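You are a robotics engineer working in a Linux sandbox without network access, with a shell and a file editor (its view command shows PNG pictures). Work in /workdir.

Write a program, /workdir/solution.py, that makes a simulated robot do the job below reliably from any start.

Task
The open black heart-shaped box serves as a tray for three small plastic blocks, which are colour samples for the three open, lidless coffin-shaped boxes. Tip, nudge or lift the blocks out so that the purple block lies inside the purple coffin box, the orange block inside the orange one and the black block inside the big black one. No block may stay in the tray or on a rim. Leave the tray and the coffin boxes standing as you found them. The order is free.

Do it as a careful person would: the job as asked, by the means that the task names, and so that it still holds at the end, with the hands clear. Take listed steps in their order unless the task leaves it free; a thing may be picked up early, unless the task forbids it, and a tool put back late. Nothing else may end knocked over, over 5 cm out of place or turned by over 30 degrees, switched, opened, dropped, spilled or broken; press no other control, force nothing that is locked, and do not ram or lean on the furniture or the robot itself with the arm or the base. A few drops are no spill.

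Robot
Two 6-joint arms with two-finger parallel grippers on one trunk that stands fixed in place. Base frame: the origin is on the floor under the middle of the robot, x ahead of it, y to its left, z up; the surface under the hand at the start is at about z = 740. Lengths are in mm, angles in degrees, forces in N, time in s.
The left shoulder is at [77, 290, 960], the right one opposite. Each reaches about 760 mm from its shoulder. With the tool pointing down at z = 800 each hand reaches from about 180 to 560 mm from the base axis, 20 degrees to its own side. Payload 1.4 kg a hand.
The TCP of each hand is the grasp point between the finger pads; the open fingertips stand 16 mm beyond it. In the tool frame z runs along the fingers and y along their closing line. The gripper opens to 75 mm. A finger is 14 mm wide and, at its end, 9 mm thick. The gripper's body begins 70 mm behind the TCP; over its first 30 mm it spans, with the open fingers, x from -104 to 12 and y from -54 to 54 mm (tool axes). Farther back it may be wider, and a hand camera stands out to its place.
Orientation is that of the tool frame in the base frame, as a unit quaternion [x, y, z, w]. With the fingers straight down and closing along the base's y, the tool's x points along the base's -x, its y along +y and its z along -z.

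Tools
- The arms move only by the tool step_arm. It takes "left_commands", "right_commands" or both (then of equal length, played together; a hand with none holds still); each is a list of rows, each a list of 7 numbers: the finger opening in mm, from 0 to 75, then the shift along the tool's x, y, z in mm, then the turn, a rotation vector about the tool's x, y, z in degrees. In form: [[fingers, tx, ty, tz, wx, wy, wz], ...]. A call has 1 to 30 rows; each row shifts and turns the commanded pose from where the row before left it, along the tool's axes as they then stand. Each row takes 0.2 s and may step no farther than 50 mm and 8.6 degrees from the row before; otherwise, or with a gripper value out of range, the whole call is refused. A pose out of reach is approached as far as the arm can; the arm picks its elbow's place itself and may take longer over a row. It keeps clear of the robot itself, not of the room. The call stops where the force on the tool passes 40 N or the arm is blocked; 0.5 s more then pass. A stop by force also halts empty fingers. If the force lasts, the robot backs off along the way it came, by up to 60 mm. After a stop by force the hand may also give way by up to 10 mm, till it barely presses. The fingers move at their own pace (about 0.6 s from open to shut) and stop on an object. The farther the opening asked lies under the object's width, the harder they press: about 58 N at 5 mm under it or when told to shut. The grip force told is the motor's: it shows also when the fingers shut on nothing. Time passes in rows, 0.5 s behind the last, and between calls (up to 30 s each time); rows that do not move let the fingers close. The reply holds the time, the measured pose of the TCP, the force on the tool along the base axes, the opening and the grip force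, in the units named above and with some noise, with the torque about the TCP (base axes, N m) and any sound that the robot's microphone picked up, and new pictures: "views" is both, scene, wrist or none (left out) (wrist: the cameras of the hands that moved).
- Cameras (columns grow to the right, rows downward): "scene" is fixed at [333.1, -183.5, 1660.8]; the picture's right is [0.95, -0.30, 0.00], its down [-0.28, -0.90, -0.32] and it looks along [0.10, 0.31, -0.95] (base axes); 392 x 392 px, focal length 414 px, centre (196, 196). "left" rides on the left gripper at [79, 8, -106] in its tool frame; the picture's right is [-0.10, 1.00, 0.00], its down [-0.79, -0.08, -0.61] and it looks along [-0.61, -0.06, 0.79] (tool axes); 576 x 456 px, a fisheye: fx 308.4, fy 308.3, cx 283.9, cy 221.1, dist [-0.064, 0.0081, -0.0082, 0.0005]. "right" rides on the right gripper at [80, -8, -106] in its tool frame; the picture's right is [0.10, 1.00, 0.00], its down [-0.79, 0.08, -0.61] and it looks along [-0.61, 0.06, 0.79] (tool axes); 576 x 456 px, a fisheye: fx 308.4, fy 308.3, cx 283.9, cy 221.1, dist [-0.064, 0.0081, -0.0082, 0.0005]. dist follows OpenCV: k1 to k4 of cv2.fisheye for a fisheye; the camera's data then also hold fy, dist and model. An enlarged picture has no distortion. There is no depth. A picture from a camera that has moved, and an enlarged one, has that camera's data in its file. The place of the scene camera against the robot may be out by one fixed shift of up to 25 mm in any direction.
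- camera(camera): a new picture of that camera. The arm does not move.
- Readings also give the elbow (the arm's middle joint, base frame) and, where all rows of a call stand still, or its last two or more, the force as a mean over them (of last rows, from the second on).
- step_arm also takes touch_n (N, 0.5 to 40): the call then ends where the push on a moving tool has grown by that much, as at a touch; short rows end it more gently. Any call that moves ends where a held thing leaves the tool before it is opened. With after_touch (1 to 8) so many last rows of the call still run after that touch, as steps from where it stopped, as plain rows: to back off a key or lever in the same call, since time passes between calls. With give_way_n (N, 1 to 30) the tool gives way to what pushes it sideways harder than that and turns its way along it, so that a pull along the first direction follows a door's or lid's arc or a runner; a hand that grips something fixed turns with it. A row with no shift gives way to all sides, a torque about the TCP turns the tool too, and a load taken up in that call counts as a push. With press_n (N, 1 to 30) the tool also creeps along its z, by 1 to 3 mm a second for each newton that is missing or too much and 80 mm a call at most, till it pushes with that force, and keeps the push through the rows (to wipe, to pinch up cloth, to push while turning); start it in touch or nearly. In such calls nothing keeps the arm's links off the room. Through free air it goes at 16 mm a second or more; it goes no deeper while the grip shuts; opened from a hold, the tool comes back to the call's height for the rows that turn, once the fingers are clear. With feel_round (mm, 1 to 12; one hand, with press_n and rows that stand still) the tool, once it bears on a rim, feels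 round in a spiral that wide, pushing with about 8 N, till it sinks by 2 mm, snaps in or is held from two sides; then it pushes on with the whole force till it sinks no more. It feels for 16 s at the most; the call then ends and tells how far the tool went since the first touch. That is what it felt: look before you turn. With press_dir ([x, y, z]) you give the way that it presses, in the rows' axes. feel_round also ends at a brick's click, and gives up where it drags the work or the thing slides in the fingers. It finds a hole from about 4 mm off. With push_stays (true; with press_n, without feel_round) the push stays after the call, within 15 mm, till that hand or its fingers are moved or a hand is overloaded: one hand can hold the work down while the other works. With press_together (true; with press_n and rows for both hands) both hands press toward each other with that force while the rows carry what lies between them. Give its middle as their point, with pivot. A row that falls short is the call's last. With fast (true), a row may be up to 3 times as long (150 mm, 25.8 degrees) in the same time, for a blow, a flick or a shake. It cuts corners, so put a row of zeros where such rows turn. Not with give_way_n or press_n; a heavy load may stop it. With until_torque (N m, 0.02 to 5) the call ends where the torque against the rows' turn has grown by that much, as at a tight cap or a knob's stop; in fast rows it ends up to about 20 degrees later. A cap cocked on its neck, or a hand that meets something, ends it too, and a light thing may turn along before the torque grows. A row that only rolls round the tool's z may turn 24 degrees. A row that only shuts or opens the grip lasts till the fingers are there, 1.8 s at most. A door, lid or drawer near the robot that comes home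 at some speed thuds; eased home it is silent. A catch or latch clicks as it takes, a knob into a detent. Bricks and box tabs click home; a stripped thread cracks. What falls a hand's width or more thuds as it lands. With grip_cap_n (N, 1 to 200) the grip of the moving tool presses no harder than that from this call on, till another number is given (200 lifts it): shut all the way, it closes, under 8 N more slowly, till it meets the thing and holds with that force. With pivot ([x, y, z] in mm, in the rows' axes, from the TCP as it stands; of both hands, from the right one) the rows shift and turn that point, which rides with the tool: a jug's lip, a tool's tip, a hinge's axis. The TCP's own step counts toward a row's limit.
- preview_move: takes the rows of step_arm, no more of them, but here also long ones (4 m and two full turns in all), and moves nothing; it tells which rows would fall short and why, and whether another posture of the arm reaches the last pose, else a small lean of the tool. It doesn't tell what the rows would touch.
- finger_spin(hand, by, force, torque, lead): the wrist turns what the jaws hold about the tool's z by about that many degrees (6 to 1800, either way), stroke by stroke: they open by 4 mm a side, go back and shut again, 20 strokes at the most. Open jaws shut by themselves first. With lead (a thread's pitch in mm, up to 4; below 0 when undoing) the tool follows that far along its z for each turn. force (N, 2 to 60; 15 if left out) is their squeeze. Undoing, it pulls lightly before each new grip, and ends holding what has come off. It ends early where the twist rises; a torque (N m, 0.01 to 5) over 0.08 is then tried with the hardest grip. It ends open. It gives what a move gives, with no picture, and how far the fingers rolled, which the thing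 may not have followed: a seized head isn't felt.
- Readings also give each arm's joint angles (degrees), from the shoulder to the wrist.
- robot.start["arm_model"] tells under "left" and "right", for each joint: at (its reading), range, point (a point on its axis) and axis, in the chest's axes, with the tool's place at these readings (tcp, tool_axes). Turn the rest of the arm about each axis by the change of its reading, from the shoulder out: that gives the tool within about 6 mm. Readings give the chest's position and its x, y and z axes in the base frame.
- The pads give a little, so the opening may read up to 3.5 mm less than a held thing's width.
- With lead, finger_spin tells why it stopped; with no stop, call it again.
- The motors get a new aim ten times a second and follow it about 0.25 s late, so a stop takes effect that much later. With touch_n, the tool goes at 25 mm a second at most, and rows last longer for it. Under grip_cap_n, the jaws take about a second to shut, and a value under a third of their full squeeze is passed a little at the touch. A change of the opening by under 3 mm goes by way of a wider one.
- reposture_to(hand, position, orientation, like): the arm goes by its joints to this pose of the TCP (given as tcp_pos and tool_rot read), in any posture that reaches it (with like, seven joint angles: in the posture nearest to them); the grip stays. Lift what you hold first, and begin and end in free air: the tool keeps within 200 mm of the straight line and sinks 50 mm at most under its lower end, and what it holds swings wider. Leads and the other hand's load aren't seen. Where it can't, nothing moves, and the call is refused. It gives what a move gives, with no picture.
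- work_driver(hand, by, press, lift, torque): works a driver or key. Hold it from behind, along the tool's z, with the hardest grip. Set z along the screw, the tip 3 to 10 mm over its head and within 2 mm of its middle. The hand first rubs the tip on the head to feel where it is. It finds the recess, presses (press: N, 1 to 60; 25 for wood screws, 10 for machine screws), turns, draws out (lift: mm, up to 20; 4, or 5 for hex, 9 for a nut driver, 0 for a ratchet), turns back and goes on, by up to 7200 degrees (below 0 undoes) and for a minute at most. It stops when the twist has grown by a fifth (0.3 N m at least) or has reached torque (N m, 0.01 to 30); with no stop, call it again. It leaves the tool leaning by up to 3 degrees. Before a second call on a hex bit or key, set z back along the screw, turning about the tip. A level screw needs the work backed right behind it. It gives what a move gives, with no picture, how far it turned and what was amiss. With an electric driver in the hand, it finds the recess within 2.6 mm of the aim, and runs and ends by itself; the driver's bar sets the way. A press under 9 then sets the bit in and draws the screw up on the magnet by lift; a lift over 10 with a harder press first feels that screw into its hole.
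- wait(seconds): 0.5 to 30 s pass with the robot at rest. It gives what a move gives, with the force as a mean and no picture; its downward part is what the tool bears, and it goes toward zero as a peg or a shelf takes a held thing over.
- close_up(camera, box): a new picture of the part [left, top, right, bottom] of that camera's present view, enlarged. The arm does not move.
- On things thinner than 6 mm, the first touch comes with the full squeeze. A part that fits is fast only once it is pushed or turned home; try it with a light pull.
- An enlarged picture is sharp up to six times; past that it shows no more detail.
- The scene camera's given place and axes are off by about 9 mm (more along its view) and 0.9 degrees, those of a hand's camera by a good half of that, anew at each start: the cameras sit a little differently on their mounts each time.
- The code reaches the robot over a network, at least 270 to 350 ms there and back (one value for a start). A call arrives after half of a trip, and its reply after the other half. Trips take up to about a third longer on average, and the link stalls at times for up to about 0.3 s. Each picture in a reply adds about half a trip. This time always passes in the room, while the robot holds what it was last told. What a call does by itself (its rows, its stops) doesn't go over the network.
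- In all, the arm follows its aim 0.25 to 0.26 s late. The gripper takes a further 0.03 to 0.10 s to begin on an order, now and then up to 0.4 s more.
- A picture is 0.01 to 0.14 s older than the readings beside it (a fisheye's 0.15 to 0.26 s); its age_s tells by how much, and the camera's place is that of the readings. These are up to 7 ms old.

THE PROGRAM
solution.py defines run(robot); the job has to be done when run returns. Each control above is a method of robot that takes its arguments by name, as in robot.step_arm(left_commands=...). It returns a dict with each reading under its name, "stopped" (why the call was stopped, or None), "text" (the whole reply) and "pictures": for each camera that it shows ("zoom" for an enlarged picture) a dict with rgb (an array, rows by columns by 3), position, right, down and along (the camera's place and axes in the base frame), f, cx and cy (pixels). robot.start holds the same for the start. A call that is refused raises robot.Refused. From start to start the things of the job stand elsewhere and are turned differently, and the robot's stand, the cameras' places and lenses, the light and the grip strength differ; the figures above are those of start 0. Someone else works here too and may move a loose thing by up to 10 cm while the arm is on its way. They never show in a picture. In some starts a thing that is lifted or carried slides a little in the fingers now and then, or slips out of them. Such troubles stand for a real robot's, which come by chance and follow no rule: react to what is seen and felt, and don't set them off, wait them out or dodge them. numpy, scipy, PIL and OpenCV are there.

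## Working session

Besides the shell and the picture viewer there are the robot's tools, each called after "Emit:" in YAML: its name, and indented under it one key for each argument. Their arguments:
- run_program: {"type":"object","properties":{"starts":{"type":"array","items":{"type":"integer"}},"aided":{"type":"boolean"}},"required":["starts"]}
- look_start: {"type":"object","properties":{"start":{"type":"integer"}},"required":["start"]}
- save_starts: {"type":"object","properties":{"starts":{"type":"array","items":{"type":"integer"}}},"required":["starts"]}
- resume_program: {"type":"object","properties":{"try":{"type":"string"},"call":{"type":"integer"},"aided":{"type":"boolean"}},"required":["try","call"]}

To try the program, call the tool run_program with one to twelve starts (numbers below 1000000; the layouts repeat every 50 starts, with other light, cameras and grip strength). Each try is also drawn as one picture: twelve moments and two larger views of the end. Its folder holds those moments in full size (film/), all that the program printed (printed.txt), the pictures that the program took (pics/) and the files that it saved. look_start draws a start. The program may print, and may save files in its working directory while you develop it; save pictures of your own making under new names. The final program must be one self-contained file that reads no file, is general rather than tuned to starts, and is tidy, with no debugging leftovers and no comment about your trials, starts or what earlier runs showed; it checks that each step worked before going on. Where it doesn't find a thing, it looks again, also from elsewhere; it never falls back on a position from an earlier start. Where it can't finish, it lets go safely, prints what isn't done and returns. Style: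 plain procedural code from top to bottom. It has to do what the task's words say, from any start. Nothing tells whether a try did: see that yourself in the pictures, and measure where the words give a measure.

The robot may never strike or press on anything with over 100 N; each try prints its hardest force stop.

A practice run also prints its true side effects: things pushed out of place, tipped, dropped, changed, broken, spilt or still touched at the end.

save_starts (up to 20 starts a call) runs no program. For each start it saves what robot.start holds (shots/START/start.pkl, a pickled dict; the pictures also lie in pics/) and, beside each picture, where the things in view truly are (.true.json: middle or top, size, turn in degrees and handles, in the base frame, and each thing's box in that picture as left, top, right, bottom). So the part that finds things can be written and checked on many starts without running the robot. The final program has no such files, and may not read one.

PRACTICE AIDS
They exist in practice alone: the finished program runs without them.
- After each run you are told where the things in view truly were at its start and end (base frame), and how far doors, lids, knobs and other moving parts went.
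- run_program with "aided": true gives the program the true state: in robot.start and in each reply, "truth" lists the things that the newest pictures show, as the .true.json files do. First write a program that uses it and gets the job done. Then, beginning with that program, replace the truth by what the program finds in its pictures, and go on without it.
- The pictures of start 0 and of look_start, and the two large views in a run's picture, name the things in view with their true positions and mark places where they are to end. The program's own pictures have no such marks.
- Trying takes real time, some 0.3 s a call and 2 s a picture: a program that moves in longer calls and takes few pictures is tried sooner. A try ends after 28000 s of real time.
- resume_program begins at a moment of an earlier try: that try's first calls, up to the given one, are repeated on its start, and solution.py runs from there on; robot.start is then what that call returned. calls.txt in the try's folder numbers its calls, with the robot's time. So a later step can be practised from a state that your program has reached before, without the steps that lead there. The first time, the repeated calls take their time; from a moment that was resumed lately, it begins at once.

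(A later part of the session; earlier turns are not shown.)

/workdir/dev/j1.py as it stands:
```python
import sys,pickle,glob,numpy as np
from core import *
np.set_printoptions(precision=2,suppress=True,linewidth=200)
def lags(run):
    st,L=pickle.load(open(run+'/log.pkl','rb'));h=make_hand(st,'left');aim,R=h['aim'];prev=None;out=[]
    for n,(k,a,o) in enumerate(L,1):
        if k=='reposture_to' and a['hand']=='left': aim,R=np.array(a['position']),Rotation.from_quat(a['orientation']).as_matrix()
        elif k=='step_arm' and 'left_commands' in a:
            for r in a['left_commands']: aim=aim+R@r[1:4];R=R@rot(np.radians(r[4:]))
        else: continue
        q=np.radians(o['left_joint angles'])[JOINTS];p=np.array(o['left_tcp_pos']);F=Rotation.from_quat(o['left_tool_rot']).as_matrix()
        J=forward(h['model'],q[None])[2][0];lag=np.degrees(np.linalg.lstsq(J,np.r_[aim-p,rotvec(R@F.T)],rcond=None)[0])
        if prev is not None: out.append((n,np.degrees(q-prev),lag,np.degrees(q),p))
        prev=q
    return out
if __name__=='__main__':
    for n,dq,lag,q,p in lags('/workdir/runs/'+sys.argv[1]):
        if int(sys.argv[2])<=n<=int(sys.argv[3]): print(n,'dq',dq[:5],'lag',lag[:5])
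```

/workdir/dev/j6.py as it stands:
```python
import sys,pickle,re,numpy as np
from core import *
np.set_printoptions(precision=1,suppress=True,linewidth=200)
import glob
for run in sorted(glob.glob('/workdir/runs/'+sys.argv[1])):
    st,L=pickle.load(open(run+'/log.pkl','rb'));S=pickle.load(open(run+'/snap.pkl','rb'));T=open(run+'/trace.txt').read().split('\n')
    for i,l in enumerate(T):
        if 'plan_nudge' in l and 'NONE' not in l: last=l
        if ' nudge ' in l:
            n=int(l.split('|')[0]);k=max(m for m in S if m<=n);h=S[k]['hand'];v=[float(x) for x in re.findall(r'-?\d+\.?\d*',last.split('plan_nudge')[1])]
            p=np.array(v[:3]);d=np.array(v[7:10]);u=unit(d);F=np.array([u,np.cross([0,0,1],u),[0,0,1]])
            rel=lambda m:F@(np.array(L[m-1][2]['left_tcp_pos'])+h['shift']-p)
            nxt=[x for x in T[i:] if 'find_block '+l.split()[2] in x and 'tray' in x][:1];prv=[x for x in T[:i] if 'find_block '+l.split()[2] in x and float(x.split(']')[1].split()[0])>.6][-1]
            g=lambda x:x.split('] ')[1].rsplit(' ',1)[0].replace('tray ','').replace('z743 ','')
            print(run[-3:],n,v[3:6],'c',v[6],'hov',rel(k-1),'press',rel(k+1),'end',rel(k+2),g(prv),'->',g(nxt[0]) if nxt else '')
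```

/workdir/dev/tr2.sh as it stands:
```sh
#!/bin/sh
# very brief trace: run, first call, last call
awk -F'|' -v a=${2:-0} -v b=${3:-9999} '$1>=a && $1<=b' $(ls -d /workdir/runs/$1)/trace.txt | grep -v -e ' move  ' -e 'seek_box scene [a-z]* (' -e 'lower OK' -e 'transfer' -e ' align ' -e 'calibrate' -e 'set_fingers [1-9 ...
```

```bash
cd /workdir/dev; sed -i "s/n=int(l.split('|')\[0\]);k=max/n=int(l.split('|')[0]);k=max/; s/'find_block '+l.split()\[2\] in x and 'tray' in x/'find_block '+l.split()[2] in x/" j6.py; python j6.py '017*'; python j9.py '017_*' | grep rms;  cat ../runs/017_*/trace.txt | grep ' move ' | grep -o ' n[0-9]* ' | sort | uniq -c | tr '\n' ' '; echo; grep -h 'move FAIL' ../runs/017_*/trace.txt | cut -c1-110; ./tr2.sh 017_start107 60 330 | grep -e purple -e 'grasp' | sed -n '1,40p' | cut -c1-95
```

```text
106 122 [-78.0, 18.0, 30.0] c -1.0 hov [-5.6  3.4  8.3] press [-7.3  0.8  0.8] end [25.6 -1.2  1.7] 0.70 h13 (570 115 156) -> 0.95 h10 (550 120 144)
106 216 [-89.0, 8.0, 13.0] c -4.5 hov [ 0.6 -1.3  1.8] press [ 0.2 -0.2  2.2] end [15.   1.9  1. ] 0.95 h10 (563 123 132) -> 0.87 h10 (565 113 132)
106 240 [-22.0, 24.0, 10.0] c -5.6 hov [0.1 0.  3.8] press [-0.4 -0.5  1.4] end [13.2  0.   0.2] 0.84 h10 (564 114 132) -> 0.88 h10 (551 118 132)
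107 142 [16.0, 5.0, -16.0] c -2.3 hov [1.  2.3 4.5] press [1.3 0.5 0.5] end [18.8 -1.5  0.6] 0.98 h10 (443 -86 120) -> 0.97 h10 (455 -96 120)
107 196 [25.0, 12.0, -10.0] c -4.9 hov [-0.3  0.8  4.7] press [-1.2 -0.1 -0.1] end [22.9 -1.6  0. ] 0.72 None h10 z782 (440 -100 114) -> 0.98 h10 (464 -74 120)
107 216 [-102.0, 6.0, 16.0] c -2.0 hov [0.4 1.  4.5] press [-0.1 -0.   0.7] end [23.3  0.1  1.4] 0.89 h10 (511 -29 156) -> 0.89 h10 (487 -33 156)
107 261 [-73.0, 12.0, 9.0] c -5.6 hov [2.  0.4 3.5] press [ 0.9  0.3 -0.1] end [11.5  3.6  0.8] 0.91 h10 (489 -37 156) -> 0.89 h10 (484 -36 162)
109 115 [-91.0, 7.0, 24.0] c -1.6 hov [2.3 0.2 3.1] press [-0.6  1.8  1.1] end [29.9  0.5 -5.3] 0.96 h13 (547 115 162) -> 0.96 h13 (540 120 156)
0-4 n121 rms[1.44 0.52 2.6 ]
4-8 n114 rms[1.74 0.58 3.62]
8-14 n20 rms[1.39 0.63 3.54]
14-25 n21 rms[2.87 0.61 4.18]
25-60 n89 rms[1.93 0.85 3.2 ]
60-400 n41 rms[4.3  5.75 2.03]
    134  n1       47  n2       27  n3       10  n4       15  n5  
114|404 move FAIL [568.  112.6 775.6] n2 err[ 4.1 -2.9  5.2] 1.3deg F[-2. -0.  2.] 0.0s
117|409 move FAIL [571.6 111.5 775.6] n2 err[ 2.9 -2.3  4.3] 1.0deg F[-4.  0.  5.] 0.0s
256|905 move FAIL [546.7 114.1 821. ] n5 err[ 2.7 -1.   7.7] 0.8deg F[-7.  3. -0.] 0.1s
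118|414 move FAIL [491.  -41.8 765. ] n2 err[ 7.  -5.2 11.8] 2.2deg F[-3.  3.  7.] 0.0s
190|658 move FAIL [599.9 160.1 780.9] n5 err[ 4.1 -1.5  9.3] 0.9deg F[-2.  1.  0.] 0.1s
70 fb purple 0.93 tray h13 z743 (499 -41 156)
70 grasp [462 -48 762. ] [-46 18 0] w22 room 3 3 tip 1 held [ 4 13] cost -0.8
73 grasp [463 -50 762] [-44 15 1] w23 room 3 3 tip 1 held [ 5 13] cost -1.3
105 fb purple 0.93 tray h13 z743 (499 -41 156)
105 grasp [487 -42. 764] [-29 22 10] w21 room 2 2 tip 1 held [-2 18] cost 1.5
108 fb purple 0.96 tray h13 z743 (496 -41 156)
108 grasp [490 -41 765. ] [-31 19 6] w19 room 2 2 tip 2 held [ 1. 16] cost 0.9
119 pick FAILED purple
131 fb purple 0.93 tray h13 z743 (503 -44 156)
131 grasp [446 -81. 764] [18 4 -10] w33 room 1 0 tip 1 held [ 6. 16] cost 7.0
134 grasp [445 -79 764] [19 5 -10] w33 room -0 -0 tip 1 held [ 5 16] cost 8.7
149 fb purple 0.93 tray h13 z743 (503 -44 156)
149 grasp [495 -45. 764] [-31 21 8] w20 room 2 1 tip 1 held [-0 16] cost 1.6
152 fb purple 0.96 tray h13 z743 (501 -44 156)
152 grasp [494 -44 764] [-31 21 9] w19 room 2 2 tip 1 held [ 0 16] cost 1.0
175 pick FAILED purple
183 fb purple 0.89 tray h10 z743 (511 -29 156)
183 grasp [456 -91 764] [31 1 -11] w33 room 0 0 tip 1 held [ 1 17. ] cost 7.9
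186 grasp NONE
203 fb purple 0.89 tray h10 z743 (511 -29 156)
203 grasp NONE
206 grasp NONE
216 nudge purple to (511 -29 157)
223 fb purple 0.89 tray h10 z743 (487 -33 156)
223 grasp [461 -73 764. ] [21 15 -5] w40 room 6 6 tip 1 held [ 2 15] cost -1.1
226 grasp [462 -73 763] [22 15 -4] w39 room 5 6 tip 1 held [ 3 15] cost -1.2
250 fb purple 0.91 tray h10 z743 (489 -37 156)
250 grasp [489 -38 764] [-94 13 8] w33 room 0 0 tip 1 held [ 5 15] cost 7.9
253 grasp [489 -39 764] [-95 9 9] w33 room 0 1 tip 1 held [ 5 15] cost 7.1
261 nudge purple to (490 -37 156)
268 fb purple 0.89 tray h10 z743 (484 -36 162)
268 grasp [482 -37 763] [-88 9 7] w33 room 1 1 tip 1 held [ 3 15] cost 6.2
271 grasp [482 -38 764] [-86 10 8] w33 room 1 1 tip 1 held [ 4 15] cost 6.0
281 pick OK purple
294 put OK ['purple']
301 fb purple 0.97 purple h10 z743 (547 59 138)
301 survey ['black', 'orange', 'purple']
```

```bash
cd /workdir/dev && cat build.sh && wc -l src/*.py && cat src/a_head.py src/b_view.py
```

```text
cd /workdir/dev/src
cat a_head.py b_view.py c_plan.py d_move.py e_job.py > ../core.py
cat ../core.py z_dbg.py > ../full.py
if [ "$1" = final ]; then cp ../core.py /workdir/solution.py; else cp ../full.py /workdir/solution.py; fi
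  144 src/a_head.py
  372 src/b_view.py
  242 src/c_plan.py
  123 src/d_move.py
  410 src/e_job.py
   73 src/z_dbg.py
 1364 total
"""Lifts the three blocks out of the heart-shaped tray, each into the coffin box of its colour.

The scene camera maps the boxes and blocks. Before each grasp and each release the hand's
camera is fitted to the edges of the mapped boxes, which tells where the fingers truly are.
Lengths are in mm; angles are in radians unless a name or a note says degrees.
"""
from functools import partial
from itertools import product

import cv2
import numpy as np
from scipy import ndimage
from scipy.spatial.transform import Rotation

TABLE = 740.0
FLOOR = TABLE + 3.0                     # inside a box
WALL = 2.9
CARRY = TABLE + 62.0                    # the hand's lowest point while it travels
CLUTTER = TABLE + 47.0                  # wrist and camera stay above this
WORKPLACE = np.array([500.0, 0.0])
COLOURS = ("purple", "orange", "black")
SIDES = {"left": 1, "right": -1}

# Each box: its colour, height and outer outline (anticlockwise).
BOXES = {
    "tray": ("black", 42.0, np.array([
        (20.9, -59.2), (28.6, -49.2), (36.2, -39.4), (43.5, -29.5), (50.3, -19.3), (56.3, -8.9),
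        (60.8, 1.9), (62.8, 13.1), (61.7, 24.4), (57.3, 35.3), (49.7, 44.8), (39.6, 51.9),
        (28.1, 56.5), (16.0, 58.1), (4.2, 56.2), (-6.1, 50.6), (-13.0, 41.5), (-22.5, 49.0),
        (-34.4, 51.0), (-46.0, 48.0), (-55.4, 40.5), (-61.1, 30.2), (-62.4, 18.4), (-60.0, 6.5),
        (-55.1, -4.8), (-48.5, -15.4), (-40.6, -25.0), (-31.9, -33.6), (-22.5, -41.4),
        (-12.5, -47.9), (-1.8, -53.0), (9.4, -56.6)])),
    "purple": ("purple", 30.7, np.array([
        (-7.1, -56.7), (26.5, -52.7), (26.3, 28.1), (10.5, 56.2), (-18.9, 52.8), (-27.2, 21.1)])),
    "orange": ("orange", 30.4, np.array([
        (-19.3, -53.6), (14.3, -54.8), (26.9, 23.5), (16.2, 53.8), (-13.3, 54.9), (-26.4, 25.7)])),
    "black": ("black", 38.0, np.array([
        (-35.9, -61.1), (10.2, -63.8), (37.9, 28.3), (23.0, 59.8), (-13.5, 63.7), (-36.3, 36.0)])),
}
# Length, width and height of a block lying flat, on its side and on its end.
BLOCK_SIZES = ((25.6, 12.7, 10.0), (25.6, 9.7, 13.0), (12.7, 9.7, 26.0))
# Sections of a finger in the tool frame: z, x of its back edge, thickness there and in front.
FINGER = np.array([(16, -7, 6, 6), (11, -11, 8, 8), (5.5, -21, 11, 9), (0, -31, 16.5, 10.5),
                   (-6, -38, 18, 12.5), (-20, -56, 23, 19), (-55, -100, 38, 38), (-70, -104, 40, 40)])
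FINGER_FRONT = 8.5
JOINTS = [0, 1, 3, 4, 5, 6]
# Degrees kept from the joints' limits. The elbow stays well bent: an arm that is nearly
# straight sags and swings.
PLAN_MARGINS = np.array([6, 6, 34, 6, 6, 6])
MOVE_MARGINS = np.array([2.5, 2.5, 26, 2.5, 2.5, 2.5])
# About how far friction keeps each moving joint behind its aim.
JOINT_LAG = np.radians([0.15, 0.8, 0.5, 0.35, 0.25, 0.3])
GRIP_FORCE = 25
BOX_SEEN = 0.6                          # share of a box's edges that a picture has to confirm
BLOCK_SEEN = 0.6
BLOCK_SURE = 0.8
EASY_GRASP = 3.5                        # a dearer grasp leaves the fingers next to no room
TRIES = 10                              # for each block


# ---------------------------------------------------------------- geometry

def rot(vector):
    return Rotation.from_rotvec(vector).as_matrix()


def rotvec(matrix):
    return Rotation.from_matrix(matrix).as_rotvec()


def rot2(angle):
    return np.array([[np.cos(angle), -np.sin(angle)], [np.sin(angle), np.cos(angle)]])


def norm(v):
    return np.linalg.norm(v, axis=-1)


def unit(v):
    return v / np.maximum(norm(v), 1e-9)[..., None]


def ramp(x, zero, one):
    return np.clip((x - zero) / (one - zero), 0, 1)


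def tool_axes(angles):
    """Tool frames for (heading, lean of the tips that way, sideways lean), in degrees."""
    leaning = Rotation.from_euler("ZYX", np.multiply(angles, [1, -1, 1]), degrees=True)
    return leaning.as_matrix() @ np.diag([-1.0, 1.0, -1.0])


def sample(image, uv, border=0):
    """The image's values at the pixels uv, of any shape."""
    flat = np.asarray(uv, np.float32).reshape(-1, 2)
    grid = np.pad(flat, ((0, 2048 - len(flat) % 2048), (0, 0))).reshape(-1, 2048, 2)
    values = cv2.remap(image, grid, None, cv2.INTER_LINEAR, borderValue=border)
    return values.reshape(-1, *image.shape[2:])[:len(flat)].reshape(uv.shape[:-1] + image.shape[2:])


def make_box(name, pose):
    colour, height, outline = BOXES[name]
    return dict(name=name, colour=colour, outline=outline, base=TABLE, height=height,
                pose=np.array(pose, float), hollow=True)


def make_block(colour, size, base, pose, holder):
    outline = np.array([(-1, -1), (1, -1), (1, 1), (-1, 1)]) * size[:2] / 2
    return dict(colour=colour, size=size, outline=outline, base=base, height=size[2],
                pose=np.array(pose, float), hollow=False, holder=holder)


def to_local(thing, points):
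    return (points[..., :2] - thing["pose"][:2]) @ rot2(thing["pose"][2])


def to_world(thing, points):
    xy = points[..., :2] @ rot2(thing["pose"][2]).T + thing["pose"][:2]
    return np.concatenate([xy, points[..., 2:] + thing["base"]], -1)


def carried_along(old, new, point):
    """Where a point of a box lies, seen from above, once the box has gone from old to new."""
    return rot2(new["pose"][2]) @ to_local(old, point) + new["pose"][:2]


def corners(thing, height):
    return to_world(thing, np.insert(thing["outline"], 2, height, axis=1))


DISTANCE_MAPS = {}


def outside(thing, points):
    """How far the points lie outside the thing's outline, seen from above; negative inside."""
    key = thing["outline"].tobytes()
    if key not in DISTANCE_MAPS:
        mask = np.zeros((1281, 1281), np.uint8)
        cv2.fillPoly(mask, [np.int32((thing["outline"] * 4 + 640) * 16)], 1, shift=4)
        DISTANCE_MAPS[key] = (cv2.distanceTransform(1 - mask, cv2.DIST_L2, 0)
                              - cv2.distanceTransform(mask, cv2.DIST_L2, 0)) / 4
    return sample(DISTANCE_MAPS[key], to_local(thing, points) * 4 + 640, 100)


# ---------------------------------------------------------------- pictures

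def make_view(picture):
    """A picture with its camera; "free" marks the pixels that show the room."""
    rgb = picture["rgb"].astype(np.float32)
    view = dict(rgb=rgb, eye=np.array(picture["position"], float),
                axes=np.array([picture["right"], picture["down"], picture["along"]], float),
                focal=np.array([picture["f"], picture.get("fy", picture["f"])]),
                centre=np.array([picture["cx"], picture["cy"]]) - 0.5, dist=picture.get("dist"),
                free=np.ones(rgb.shape[:2], np.float32), maps={})
    if view["dist"] is not None:
        pixels = np.dstack(np.indices(rgb.shape[:2])[::-1])
        view["free"] *= norm(pixels - view["centre"]) < 0.99 * view["focal"][0]
    return view


def moved_view(view, turn, shift):
    """The same picture with its camera turned about the origin and then shifted."""
    return dict(view, eye=turn @ view["eye"] + shift, axes=view["axes"] @ turn.T)


def project(view, points):
    ray = (points - view["eye"]) @ view["axes"].T
    if view["dist"] is None:
        return ray[..., :2] / np.maximum(ray[..., 2:], 1e-3) * view["focal"] + view["centre"]
    angle = np.minimum(np.arctan2(norm(ray[..., :2]), ray[..., 2]), 1.3)
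    bent = angle * np.polyval([*view["dist"][::-1], 1], angle ** 2)
    return unit(ray[..., :2]) * bent[..., None] * view["focal"] + view["centre"]


def level_grid(centre, offsets, z):
    """A square of points at height z; columns run along x and rows along y."""
    x, y = np.meshgrid(centre[0] + offsets, centre[1] + offsets)
    return np.dstack([x, y, np.full(x.shape, z)])


def mask_hand(view, position, axes, width):
    """Takes the gripper's body and fingers out of the view's free pixels."""
    parts = [list(product((-104, 14), np.linspace(-70, 70, 7), (-66, -104)))]
    for sign, k in product((-1, 1), range(len(FINGER) - 1)):
        parts.append([(x, sign * (width / 2 + y), z) for z, back, _, thick in FINGER[k:k + 2]
                      for x in (back, FINGER_FRONT) for y in (0, thick)])
    mask = np.zeros(view["free"].shape, np.uint8)
    for part in parts:
        uv = project(view, np.array(part, float) @ axes.T + position)
        cv2.fillConvexPoly(mask, cv2.convexHull(np.int32(np.clip(uv, -5000, 5000))), 1)
    size = 2 * int(view["focal"][0] * 0.012) + 1
    mask = cv2.dilate(mask, cv2.getStructuringElement(cv2.MORPH_ELLIPSE, (size, size)))
    view["free"] = view["free"] * (1 - mask)


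def likeness(view, colour):
    """How much each pixel looks like that colour, from 0 to 1."""
    if not view["maps"]:
        rgb = cv2.GaussianBlur(view["rgb"], (0, 0), 0.7)
        grey = rgb.min(2)
        white = rgb[grey >= np.percentile(grey, 92)].mean(0) + 1
        r, g, b = np.moveaxis(rgb * (white.mean() / white) + 4, 2, 0)
        view["maps"].update(
            orange=(ramp((r - b) / r, 0.3, 0.55) * ramp(g / r, 0.85, 0.7)
                    * ramp((g - b) / r, -0.02, 0.1) * ramp(r, 25, 50)),
            glinting_orange=ramp(r - b, 25, 50) * ramp(g - b, 0, 15),
            purple=(ramp((b - g) / b, 0.15, 0.35) * ramp(r / b, 1.1, 0.9)
                    * ramp((r - g) / b, -0.1, 0.03) * ramp(b, 12, 25)),
            black=ramp(np.max([r, g, b], 0) / max(white.mean(), 120), 0.7, 0.15))
    return view["maps"][colour].astype(np.float32)


# ---------------------------------------------------------------- finding boxes

def silhouettes(view, name, centre, radius, yaws):
    """Rough poses at which the box would match a patch of its colour, best first."""
    colour, height, _ = BOXES[name]
    eye, mid, step = view["eye"], TABLE + height / 2, 2.5
    like = likeness(view, colour) * view["free"]
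    tiles = int(np.ceil(radius / (0.14 * norm(eye - [*centre, mid]))))
    half = radius / tiles
    found = []
    for offset in product((2 * np.arange(tiles) - tiles + 1) * half, repeat=2):
        spot = centre + offset
        slant = norm(spot - eye[:2]) / max(eye[2] - mid, 1)
        if slant > 4 or eye[2] - mid < height or norm(offset) > radius + half:
            continue
        k, m = int((85 + 30 * slant) / step), int(half / step) + 1
        uv = project(view, level_grid(spot, np.arange(-k - m, k + m + 1) * step, mid))
        plan, seen = sample(like, uv), sample(view["free"], uv)
        if plan[k - 10:10 - k, k - 10:10 - k].max() < 0.5:
            continue
        for yaw in yaws:
            mask = np.zeros((2 * k + 1, 2 * k + 1), np.uint8)
            for level in np.linspace(0, height, 5):
                ring = corners(make_box(name, [*spot, yaw]), level) - eye
                xy = eye[:2] + ring[:, :2] * (mid - eye[2]) / ring[:, 2:]
                cv2.fillPoly(mask, [np.int32(((xy - spot) / step + k) * 16)], 1, shift=4)
            depth, gap = (cv2.distanceTransform(a, cv2.DIST_L2, 3) * step for a in (mask, 1 - mask))
            means, covers = [], []
            for weights in (mask * np.where(depth < 9, 1, 0.3), (gap > step) & (gap < 9 + step)):
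                weights = np.float32(weights / weights.sum())
                covers.append(cv2.matchTemplate(seen, weights, cv2.TM_CCORR))
                means.append(cv2.matchTemplate(plan, weights, cv2.TM_CCORR)
                             / np.maximum(covers[-1], 0.05))
            score = (means[0] - means[1]) * ramp(np.minimum(*covers), 0.2, 0.55)
            i, j = np.unravel_index(score.argmax(), score.shape)
            found.append((score[i, j], np.array([*(spot + np.array([j - m, i - m]) * step), yaw])))
    poses = []
    for score, pose in sorted(found, key=lambda item: -item[0]):
        if score > 0.2 and all(norm(pose[:2] - other[:2]) > 25 or np.cos(pose[2] - other[2]) < 0.8
                               for other in poses):
            poses.append(pose)
    return poses


def hidden(points, eye, boxes):
    """Whether a wall of one of the boxes stands between each point and the eye."""
    rays = points[:, None] + unit(eye - points)[:, None] * np.arange(4, 140, 1.6)[:, None]
    blocked = np.zeros(len(points), bool)
    for box in boxes:
        gap = outside(box, rays)
        below_rim = rays[..., 2] < TABLE + box["height"] - 0.7
        blocked |= (below_rim & (gap < -0.5) & (gap > 0.4 - WALL)).any(1)
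    return blocked


def box_edges(box, eye):
    """Points on the edges that face the eye.

    Rows hold the point, the edge's direction, the way into the material, and the kind of edge:
    1 against the background, 0 a crease, -1 the inner rim.
    """
    outline, height = box["outline"], box["height"]
    sides = np.roll(outline, -1, 0) - outline
    along = unit(sides)
    out = along[:, ::-1] * [1, -1]
    facing = ((to_local(box, eye) - outline) * out).sum(1) > 0
    rows = []
    for i, length in enumerate(norm(sides)):
        count = max(1, round(length / 5))
        for share in (np.arange(count) + 0.5) / count:
            p = outline[i] + along[i] * (1.5 + share * (length - 3))
            rows.append([*p, height, *along[i], 0, *-out[i], 0, not facing[i]])
            rows.append([*(p - out[i] * WALL), height, *along[i], 0, *out[i], 0, -1])
            if facing[i]:
                rows.append([*p, 0, *along[i], 0, *-out[i], 0, 1])
        bend, flank = -along[i] @ out[i - 1], facing[i] != facing[i - 1]
        if bend > 0 and (flank or (facing[i] and bend > 0.35)):
            rows += [[*outline[i], z, 0, 0, 1, *-unit(out[i] + out[i - 1]), 0, flank]
                     for z in np.arange(2.5, height - 2, 5)]
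    return np.array(rows, float)


def fingertips(width):
    """The fingertips in the tool frame, as a thing whose edges can be fitted."""
    rows = []
    for sign in (-1, 1):
        a, b, c, d, e = (np.array([x, sign * (width / 2 + y), z]) for x, y, z in (
            (6, 0, 16), (6, 2.7, 16), (6, 8.4, -14), (-6.7, 0, 16), (-31.2, 0.6, -14)))
        for start, end, count, inward in ((a, b, 4, (0, 0, -1)), (b, c, 16, (0, -sign, 0)),
                                          (a, d, 6, (0, sign, 0)), (d, e, 12, (0, sign, 0))):
            rows += [[*point, *unit(end - start), *inward, 1]
                     for point in np.linspace(start, end, count + 2)[1:-1]]
    return dict(edges=np.array(rows), pose=np.zeros(3), base=0, colour="black")


def find_edges(view, thing, boxes, reach):
    """For each visible edge point of the thing, the picture's strongest edges within reach."""
    rows = thing["edges"] if "edges" in thing else box_edges(thing, view["eye"])
    points = to_world(thing, rows[:, :3])
    uv = project(view, points)
    along, inward = (project(view, to_world(thing, rows[:, :3] + rows[:, k:k + 3])) - uv
                     for k in (3, 6))
    scale = max(float(np.median(norm(along))), 0.05)
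    along = unit(along)
    across = along[:, ::-1] * [1, -1]
    depth = (across * inward).sum(1)
    across *= -np.sign(depth)[:, None]
    distinct = (rows[:, 9] >= 0) | (np.abs(depth) * WALL > 3)
    shown = (sample(view["free"], uv) > 0.9) & ~hidden(points, view["eye"], boxes)
    use = distinct & shown
    kind, points, uv, along, across = (a[use] for a in (rows[:, 9], points, uv, along, across))

    span = int(min(reach * scale, 60)) + 6
    steps = np.arange(-span, span + 1.0)
    strip = np.linspace(-1, 1, 5) * max(1.5, scale * (1 if "edges" in thing else 2))
    pixels = (uv[:, None, None] + across[:, None, None] * steps[:, None, None]
              + along[:, None, None] * strip[:, None])
    profile = ndimage.gaussian_filter1d(sample(view["rgb"], pixels).mean(2), 0.8, axis=1)
    like = sample(likeness(view, thing["colour"]), pixels).mean(2)
    jump = norm(profile[:, 2:] - profile[:, :-2])
    before, here, after = jump[:, 1:-3], jump[:, 2:-2], jump[:, 3:-1]
    contrast = (here / (profile[:, 3:-3].mean(2) + 25)) ** 2
    fades = ramp(like[:, 1:-5] - like[:, 5:-1], 0, 0.4) * (kind == 1)[:, None]
    merit = contrast / (contrast + 0.01) * (here >= before) * (here > after) * (0.6 + 0.4 * fades)
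    curve = np.minimum(before - 2 * here + after, -1e-6)
    offset = steps[3:-3] + np.clip(0.5 * (before - after) / curve, -1, 1)
    best = np.argsort(-merit, axis=1)[:, :6]
    slope = [((project(view, points + 0.1 * e) - uv) * across).sum(1) / 0.1 for e in np.eye(3)]
    return dict(points=points, kind=kind, slope=np.stack(slope, 1), seen=shown[distinct].mean(),
                offset=np.take_along_axis(offset, best, 1), merit=np.take_along_axis(merit, best, 1),
                scale=np.full(len(uv), scale), noise=np.full(len(uv), max(0.8, 0.45 * scale)))


def support(view, thing, boxes):
    """The share of the thing's edges that the picture confirms; less if few are in view."""
    marks = find_edges(view, thing, boxes, 1.5)
    if len(marks["points"]) < 12:
        return 0.0
    hits = marks["merit"] * np.exp(-0.5 * (marks["offset"] / (1.3 * marks["noise"][:, None])) ** 2)
    share = hits.max(1).sum() / np.where(marks["kind"] == 1, 1, 0.45).sum()
    return float(share * ramp(marks["seen"], 0.1, 0.4))


def fit(view, things, boxes, pivot, sway, plays, reach, tries):
    """Brings the things' edges onto the picture's by moving both them and the camera.

    sway is the camera's likely error (degrees about pivot, mm sideways, mm up) and plays hold
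    each thing's (mm, degrees). The things' poses are changed in place. Returns the camera's
    correction as the turn and shift of moved_view.
    """
    size = 6 + 3 * len(things)
    spread = np.r_[[np.radians(sway[0])] * 3, sway[1], sway[1], sway[2],
                   np.ravel([(mm, mm, np.radians(degrees)) for mm, degrees in plays])]
    state, turn, shift = np.zeros(size), np.eye(3), np.zeros(3)
    poses = [thing["pose"] for thing in things]
    rng = np.random.default_rng(0)
    for span, count in ((reach, tries), (reach / 2.5, tries // 3), (1.5, 1)):
        marks = [find_edges(moved_view(view, turn, shift), thing, boxes, span) for thing in things]
        parts = []
        for k, (thing, mark) in enumerate(zip(things, marks)):
            points, slope = mark["points"], mark["slope"]
            part = np.zeros((len(points), size))
            part[:, :3] = -np.cross(points - pivot - state[3:6], slope)
            part[:, 3:6] = -slope
            part[:, 6 + 3 * k:8 + 3 * k] = slope[:, :2]
            part[:, 8 + 3 * k] = np.cross(points - [*thing["pose"][:2], 0], slope)[:, 2]
            parts.append(part * spread)
        jac = np.vstack(parts)
        if len(jac) < 10:
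            break
        offset, merit, scale, noise = (np.concatenate([mark[key] for mark in marks])
                                       for key in ("offset", "merit", "scale", "noise"))
        squares = (jac[:, :, None] * jac[:, None, :]).reshape(len(jac), -1)
        in_mm = jac / scale[:, None]
        scatter = np.linalg.inv(np.eye(size) + in_mm.T @ in_mm / len(jac) / (span / 4) ** 2)
        guesses = rng.multivariate_normal(np.zeros(size), scatter, count)
        guesses[0] = 0
        for blur in np.geomspace(max(span / 3.5, 0.5), 0.4, 7):
            width = np.maximum(blur * scale, noise)
            misses = (offset - (guesses @ jac.T)[..., None]) / width[:, None]
            pull = merit * np.exp(-0.5 * misses ** 2)
            weight = pull.max(2) / width ** 2
            wanted = (weight * offset[np.arange(len(jac)), pull.argmax(2)]) @ jac - state / spread
            normal = (weight @ squares).reshape(-1, size, size) + np.eye(size)
            guesses = np.linalg.solve(normal, wanted[..., None])[..., 0]
        misses = (offset - (guesses @ jac.T)[..., None]) / (1.3 * noise[:, None])
        worth = (merit * np.exp(-0.5 * misses ** 2)).max(2).sum(1)
        state += spread * guesses[np.argmax(worth - 0.5 * norm(guesses + state / spread) ** 2)]
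        turn = rot(state[:3])
        shift = pivot - turn @ pivot + state[3:6]
        for k, thing in enumerate(things):
            thing["pose"] = poses[k] + state[6 + 3 * k:9 + 3 * k]
    return turn, shift


def match_box(view, name, spot, others, sway):
    """The best fit of the box near that spot: its support, the box and the camera's correction."""
    best = (0.0, None, None)
    for pose in silhouettes(view, name, spot, 20, np.radians(np.arange(0, 360, 10)))[:6]:
        box = make_box(name, pose)
        pivot = np.array([*pose[:2], TABLE])
        correction = fit(view, [box], [box, *others], pivot, sway, [(8, 8)], 14, 60)
        score = support(moved_view(view, *correction), box, [box, *others])
        if score > best[0]:
            best = (score, box, correction)
    return best


# ---------------------------------------------------------------- finding blocks

def in_sight(view, points, boxes):
    """1 where the camera sees the level grid of points past the boxes' walls and the hand."""
    eye, z = view["eye"], points[0, 0, 2]
    seen = sample(view["free"], project(view, points)) > 0.9
    for box in boxes:
        rim = TABLE + box["height"]
        if z < rim and norm(box["pose"][:2] - points.mean((0, 1))[:2]) < 170:
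            low = outside(box, points)
            high = outside(box, points + (eye - points) * (rim - z) / (eye[2] - z))
            seen &= (np.minimum(low, high) > 1) | (np.maximum(low, high) < -WALL - 1)
    return np.float32(seen)


def face_score(plan, seen, cells, on_dark, uneven):
    """How well an even, coloured rectangle with four sharp sides fits at each cell of a plan view.

    plan holds log red, green and blue and the colour's likeness. On dark ground the rectangle
    has to be the lighter. One that is partly shaded keeps the share "uneven" of its score.
    """
    shade, score = plan[..., :3], 1
    for axis in (0, 1):
        window = (int(cells[0] - 5) | 1, 1) if axis == 0 else (1, int(cells[1] - 5) | 1)
        both = np.roll(seen, 1, axis) * np.roll(seen, -1, axis)
        share = cv2.blur(both, window)
        rise = (np.roll(shade, -1, axis) - np.roll(shade, 1, axis)) * both[..., None]
        rise = cv2.blur(rise, window) / (share[..., None] + 0.05)
        level = rise.mean(2) if on_dark else (rise ** 2).mean(2)
        for sign in (1, -1):
            jump = np.maximum(sign * level, 0) ** 2 if on_dark else level
            side = share * jump / (jump + 0.09 ** 2) + (1 - share) * 0.25
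            score = score * np.roll(np.maximum(side, 0), sign * round(cells[1 - axis] / 2), axis)
    face, grey = (int(cells[0] - 7) | 1, int(cells[1] - 7) | 1), shade.mean(2)
    share = cv2.blur(seen, face)
    mean, square, like = (cv2.blur(a * seen, face) / np.maximum(share, 1e-3)
                          for a in (grey, grey ** 2, plan[..., 3]))
    return (score ** 0.25 * ramp(share, 0.2, 0.7) * ramp(like, 0.2, 0.6)
            * (uneven + (1 - uneven) * ramp(square - mean ** 2, 0.2 ** 2, 0.05 ** 2)))


def match_block(view, colour, boxes, centre, radius, box=None, on_rim=False):
    """The likeliest block near centre, with its "score": in the box, on its rim, or on the table."""
    holder = None if on_rim else box
    base = TABLE if box is None else TABLE + box["height"] if on_rim else FLOOR
    on_dark = holder is not None and holder["colour"] == "black"
    stands_out = colour != "black" and (box is None or box["colour"] != colour)
    uneven = 0.85 if stands_out else 0.0 if holder is None else 0.5
    like = likeness(view, colour)
    if colour == "black":
        like = ramp(like, 0, 0.25) * (1 - likeness(view, "orange")) * (1 - likeness(view, "purple"))
    elif colour == "orange" and on_dark:
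        like = np.maximum(like, likeness(view, "glinting_orange"))
    layers = np.dstack([np.log(cv2.GaussianBlur(view["rgb"], (0, 0), 0.6) + 14), like])
    step = 0.6
    n = int((radius + 16) / step)
    best = dict(score=0.0)
    for size in BLOCK_SIZES:
        top = level_grid(centre, np.arange(-n, n + 1) * step, base + size[2])
        foot = top - [0, 0, size[2] - 2]
        plan, seen = sample(layers, project(view, top)), in_sight(view, top, boxes)
        bare = in_sight(view, foot, boxes) * ramp(sample(like, project(view, foot)), 0.4, 0.1)
        room = (1 - 0.6 * bare) * (norm(top[..., :2] - centre) < radius)
        if on_rim:
            room *= np.abs(outside(box, top) + WALL / 2) < 4
        elif box is not None:
            room *= outside(box, top) < 1.5 - WALL - size[1] / 2
        else:
            room *= np.all([outside(other, top) > 3 for other in boxes], 0)
        if (plan[..., 3] * seen * room).sum() * step ** 2 < 20:
            continue
        for yaw in np.arange(0.0, 180, 6):
            turn = cv2.getRotationMatrix2D((n, n), yaw, 1)
            maps = [cv2.warpAffine(a, turn, seen.shape) for a in (plan, seen, room)]
            score = face_score(*maps[:2], np.divide(size, step), on_dark, uneven) * maps[2]
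            score *= 1 if size[2] < size[0] else 0.75
            i, j = np.unravel_index(score.argmax(), score.shape)
            if score[i, j] > best["score"]:
                xy = centre + rot2(np.radians(yaw)) @ [j - n, i - n] * step
                best = make_block(colour, size, base, [*xy, np.radians(yaw)], holder and holder["name"])
                best["score"] = float(score[i, j])
    return best


def changed_spots(view, earlier, centre, radius):
    """Places on the table where something of a block's size differs between two scene views."""
    points = level_grid(centre, np.arange(-radius, radius, 2.0), TABLE + 8)
    uv = project(view, points)
    now, then = (np.log(sample(cv2.GaussianBlur(v["rgb"], (0, 0), 1), uv) + 20) for v in (view, earlier))
    change = norm(now - then - np.median(now - then, (0, 1)))
    labels, count = ndimage.label(change > 0.35)
    spots = [(change[labels == k].sum(), points[labels == k].mean(0)[:2]) for k in range(1, count + 1)
             if 60 < 4 * (labels == k).sum() < 1500]
    return [spot for _, spot in sorted(spots, key=lambda item: -item[0])]
```

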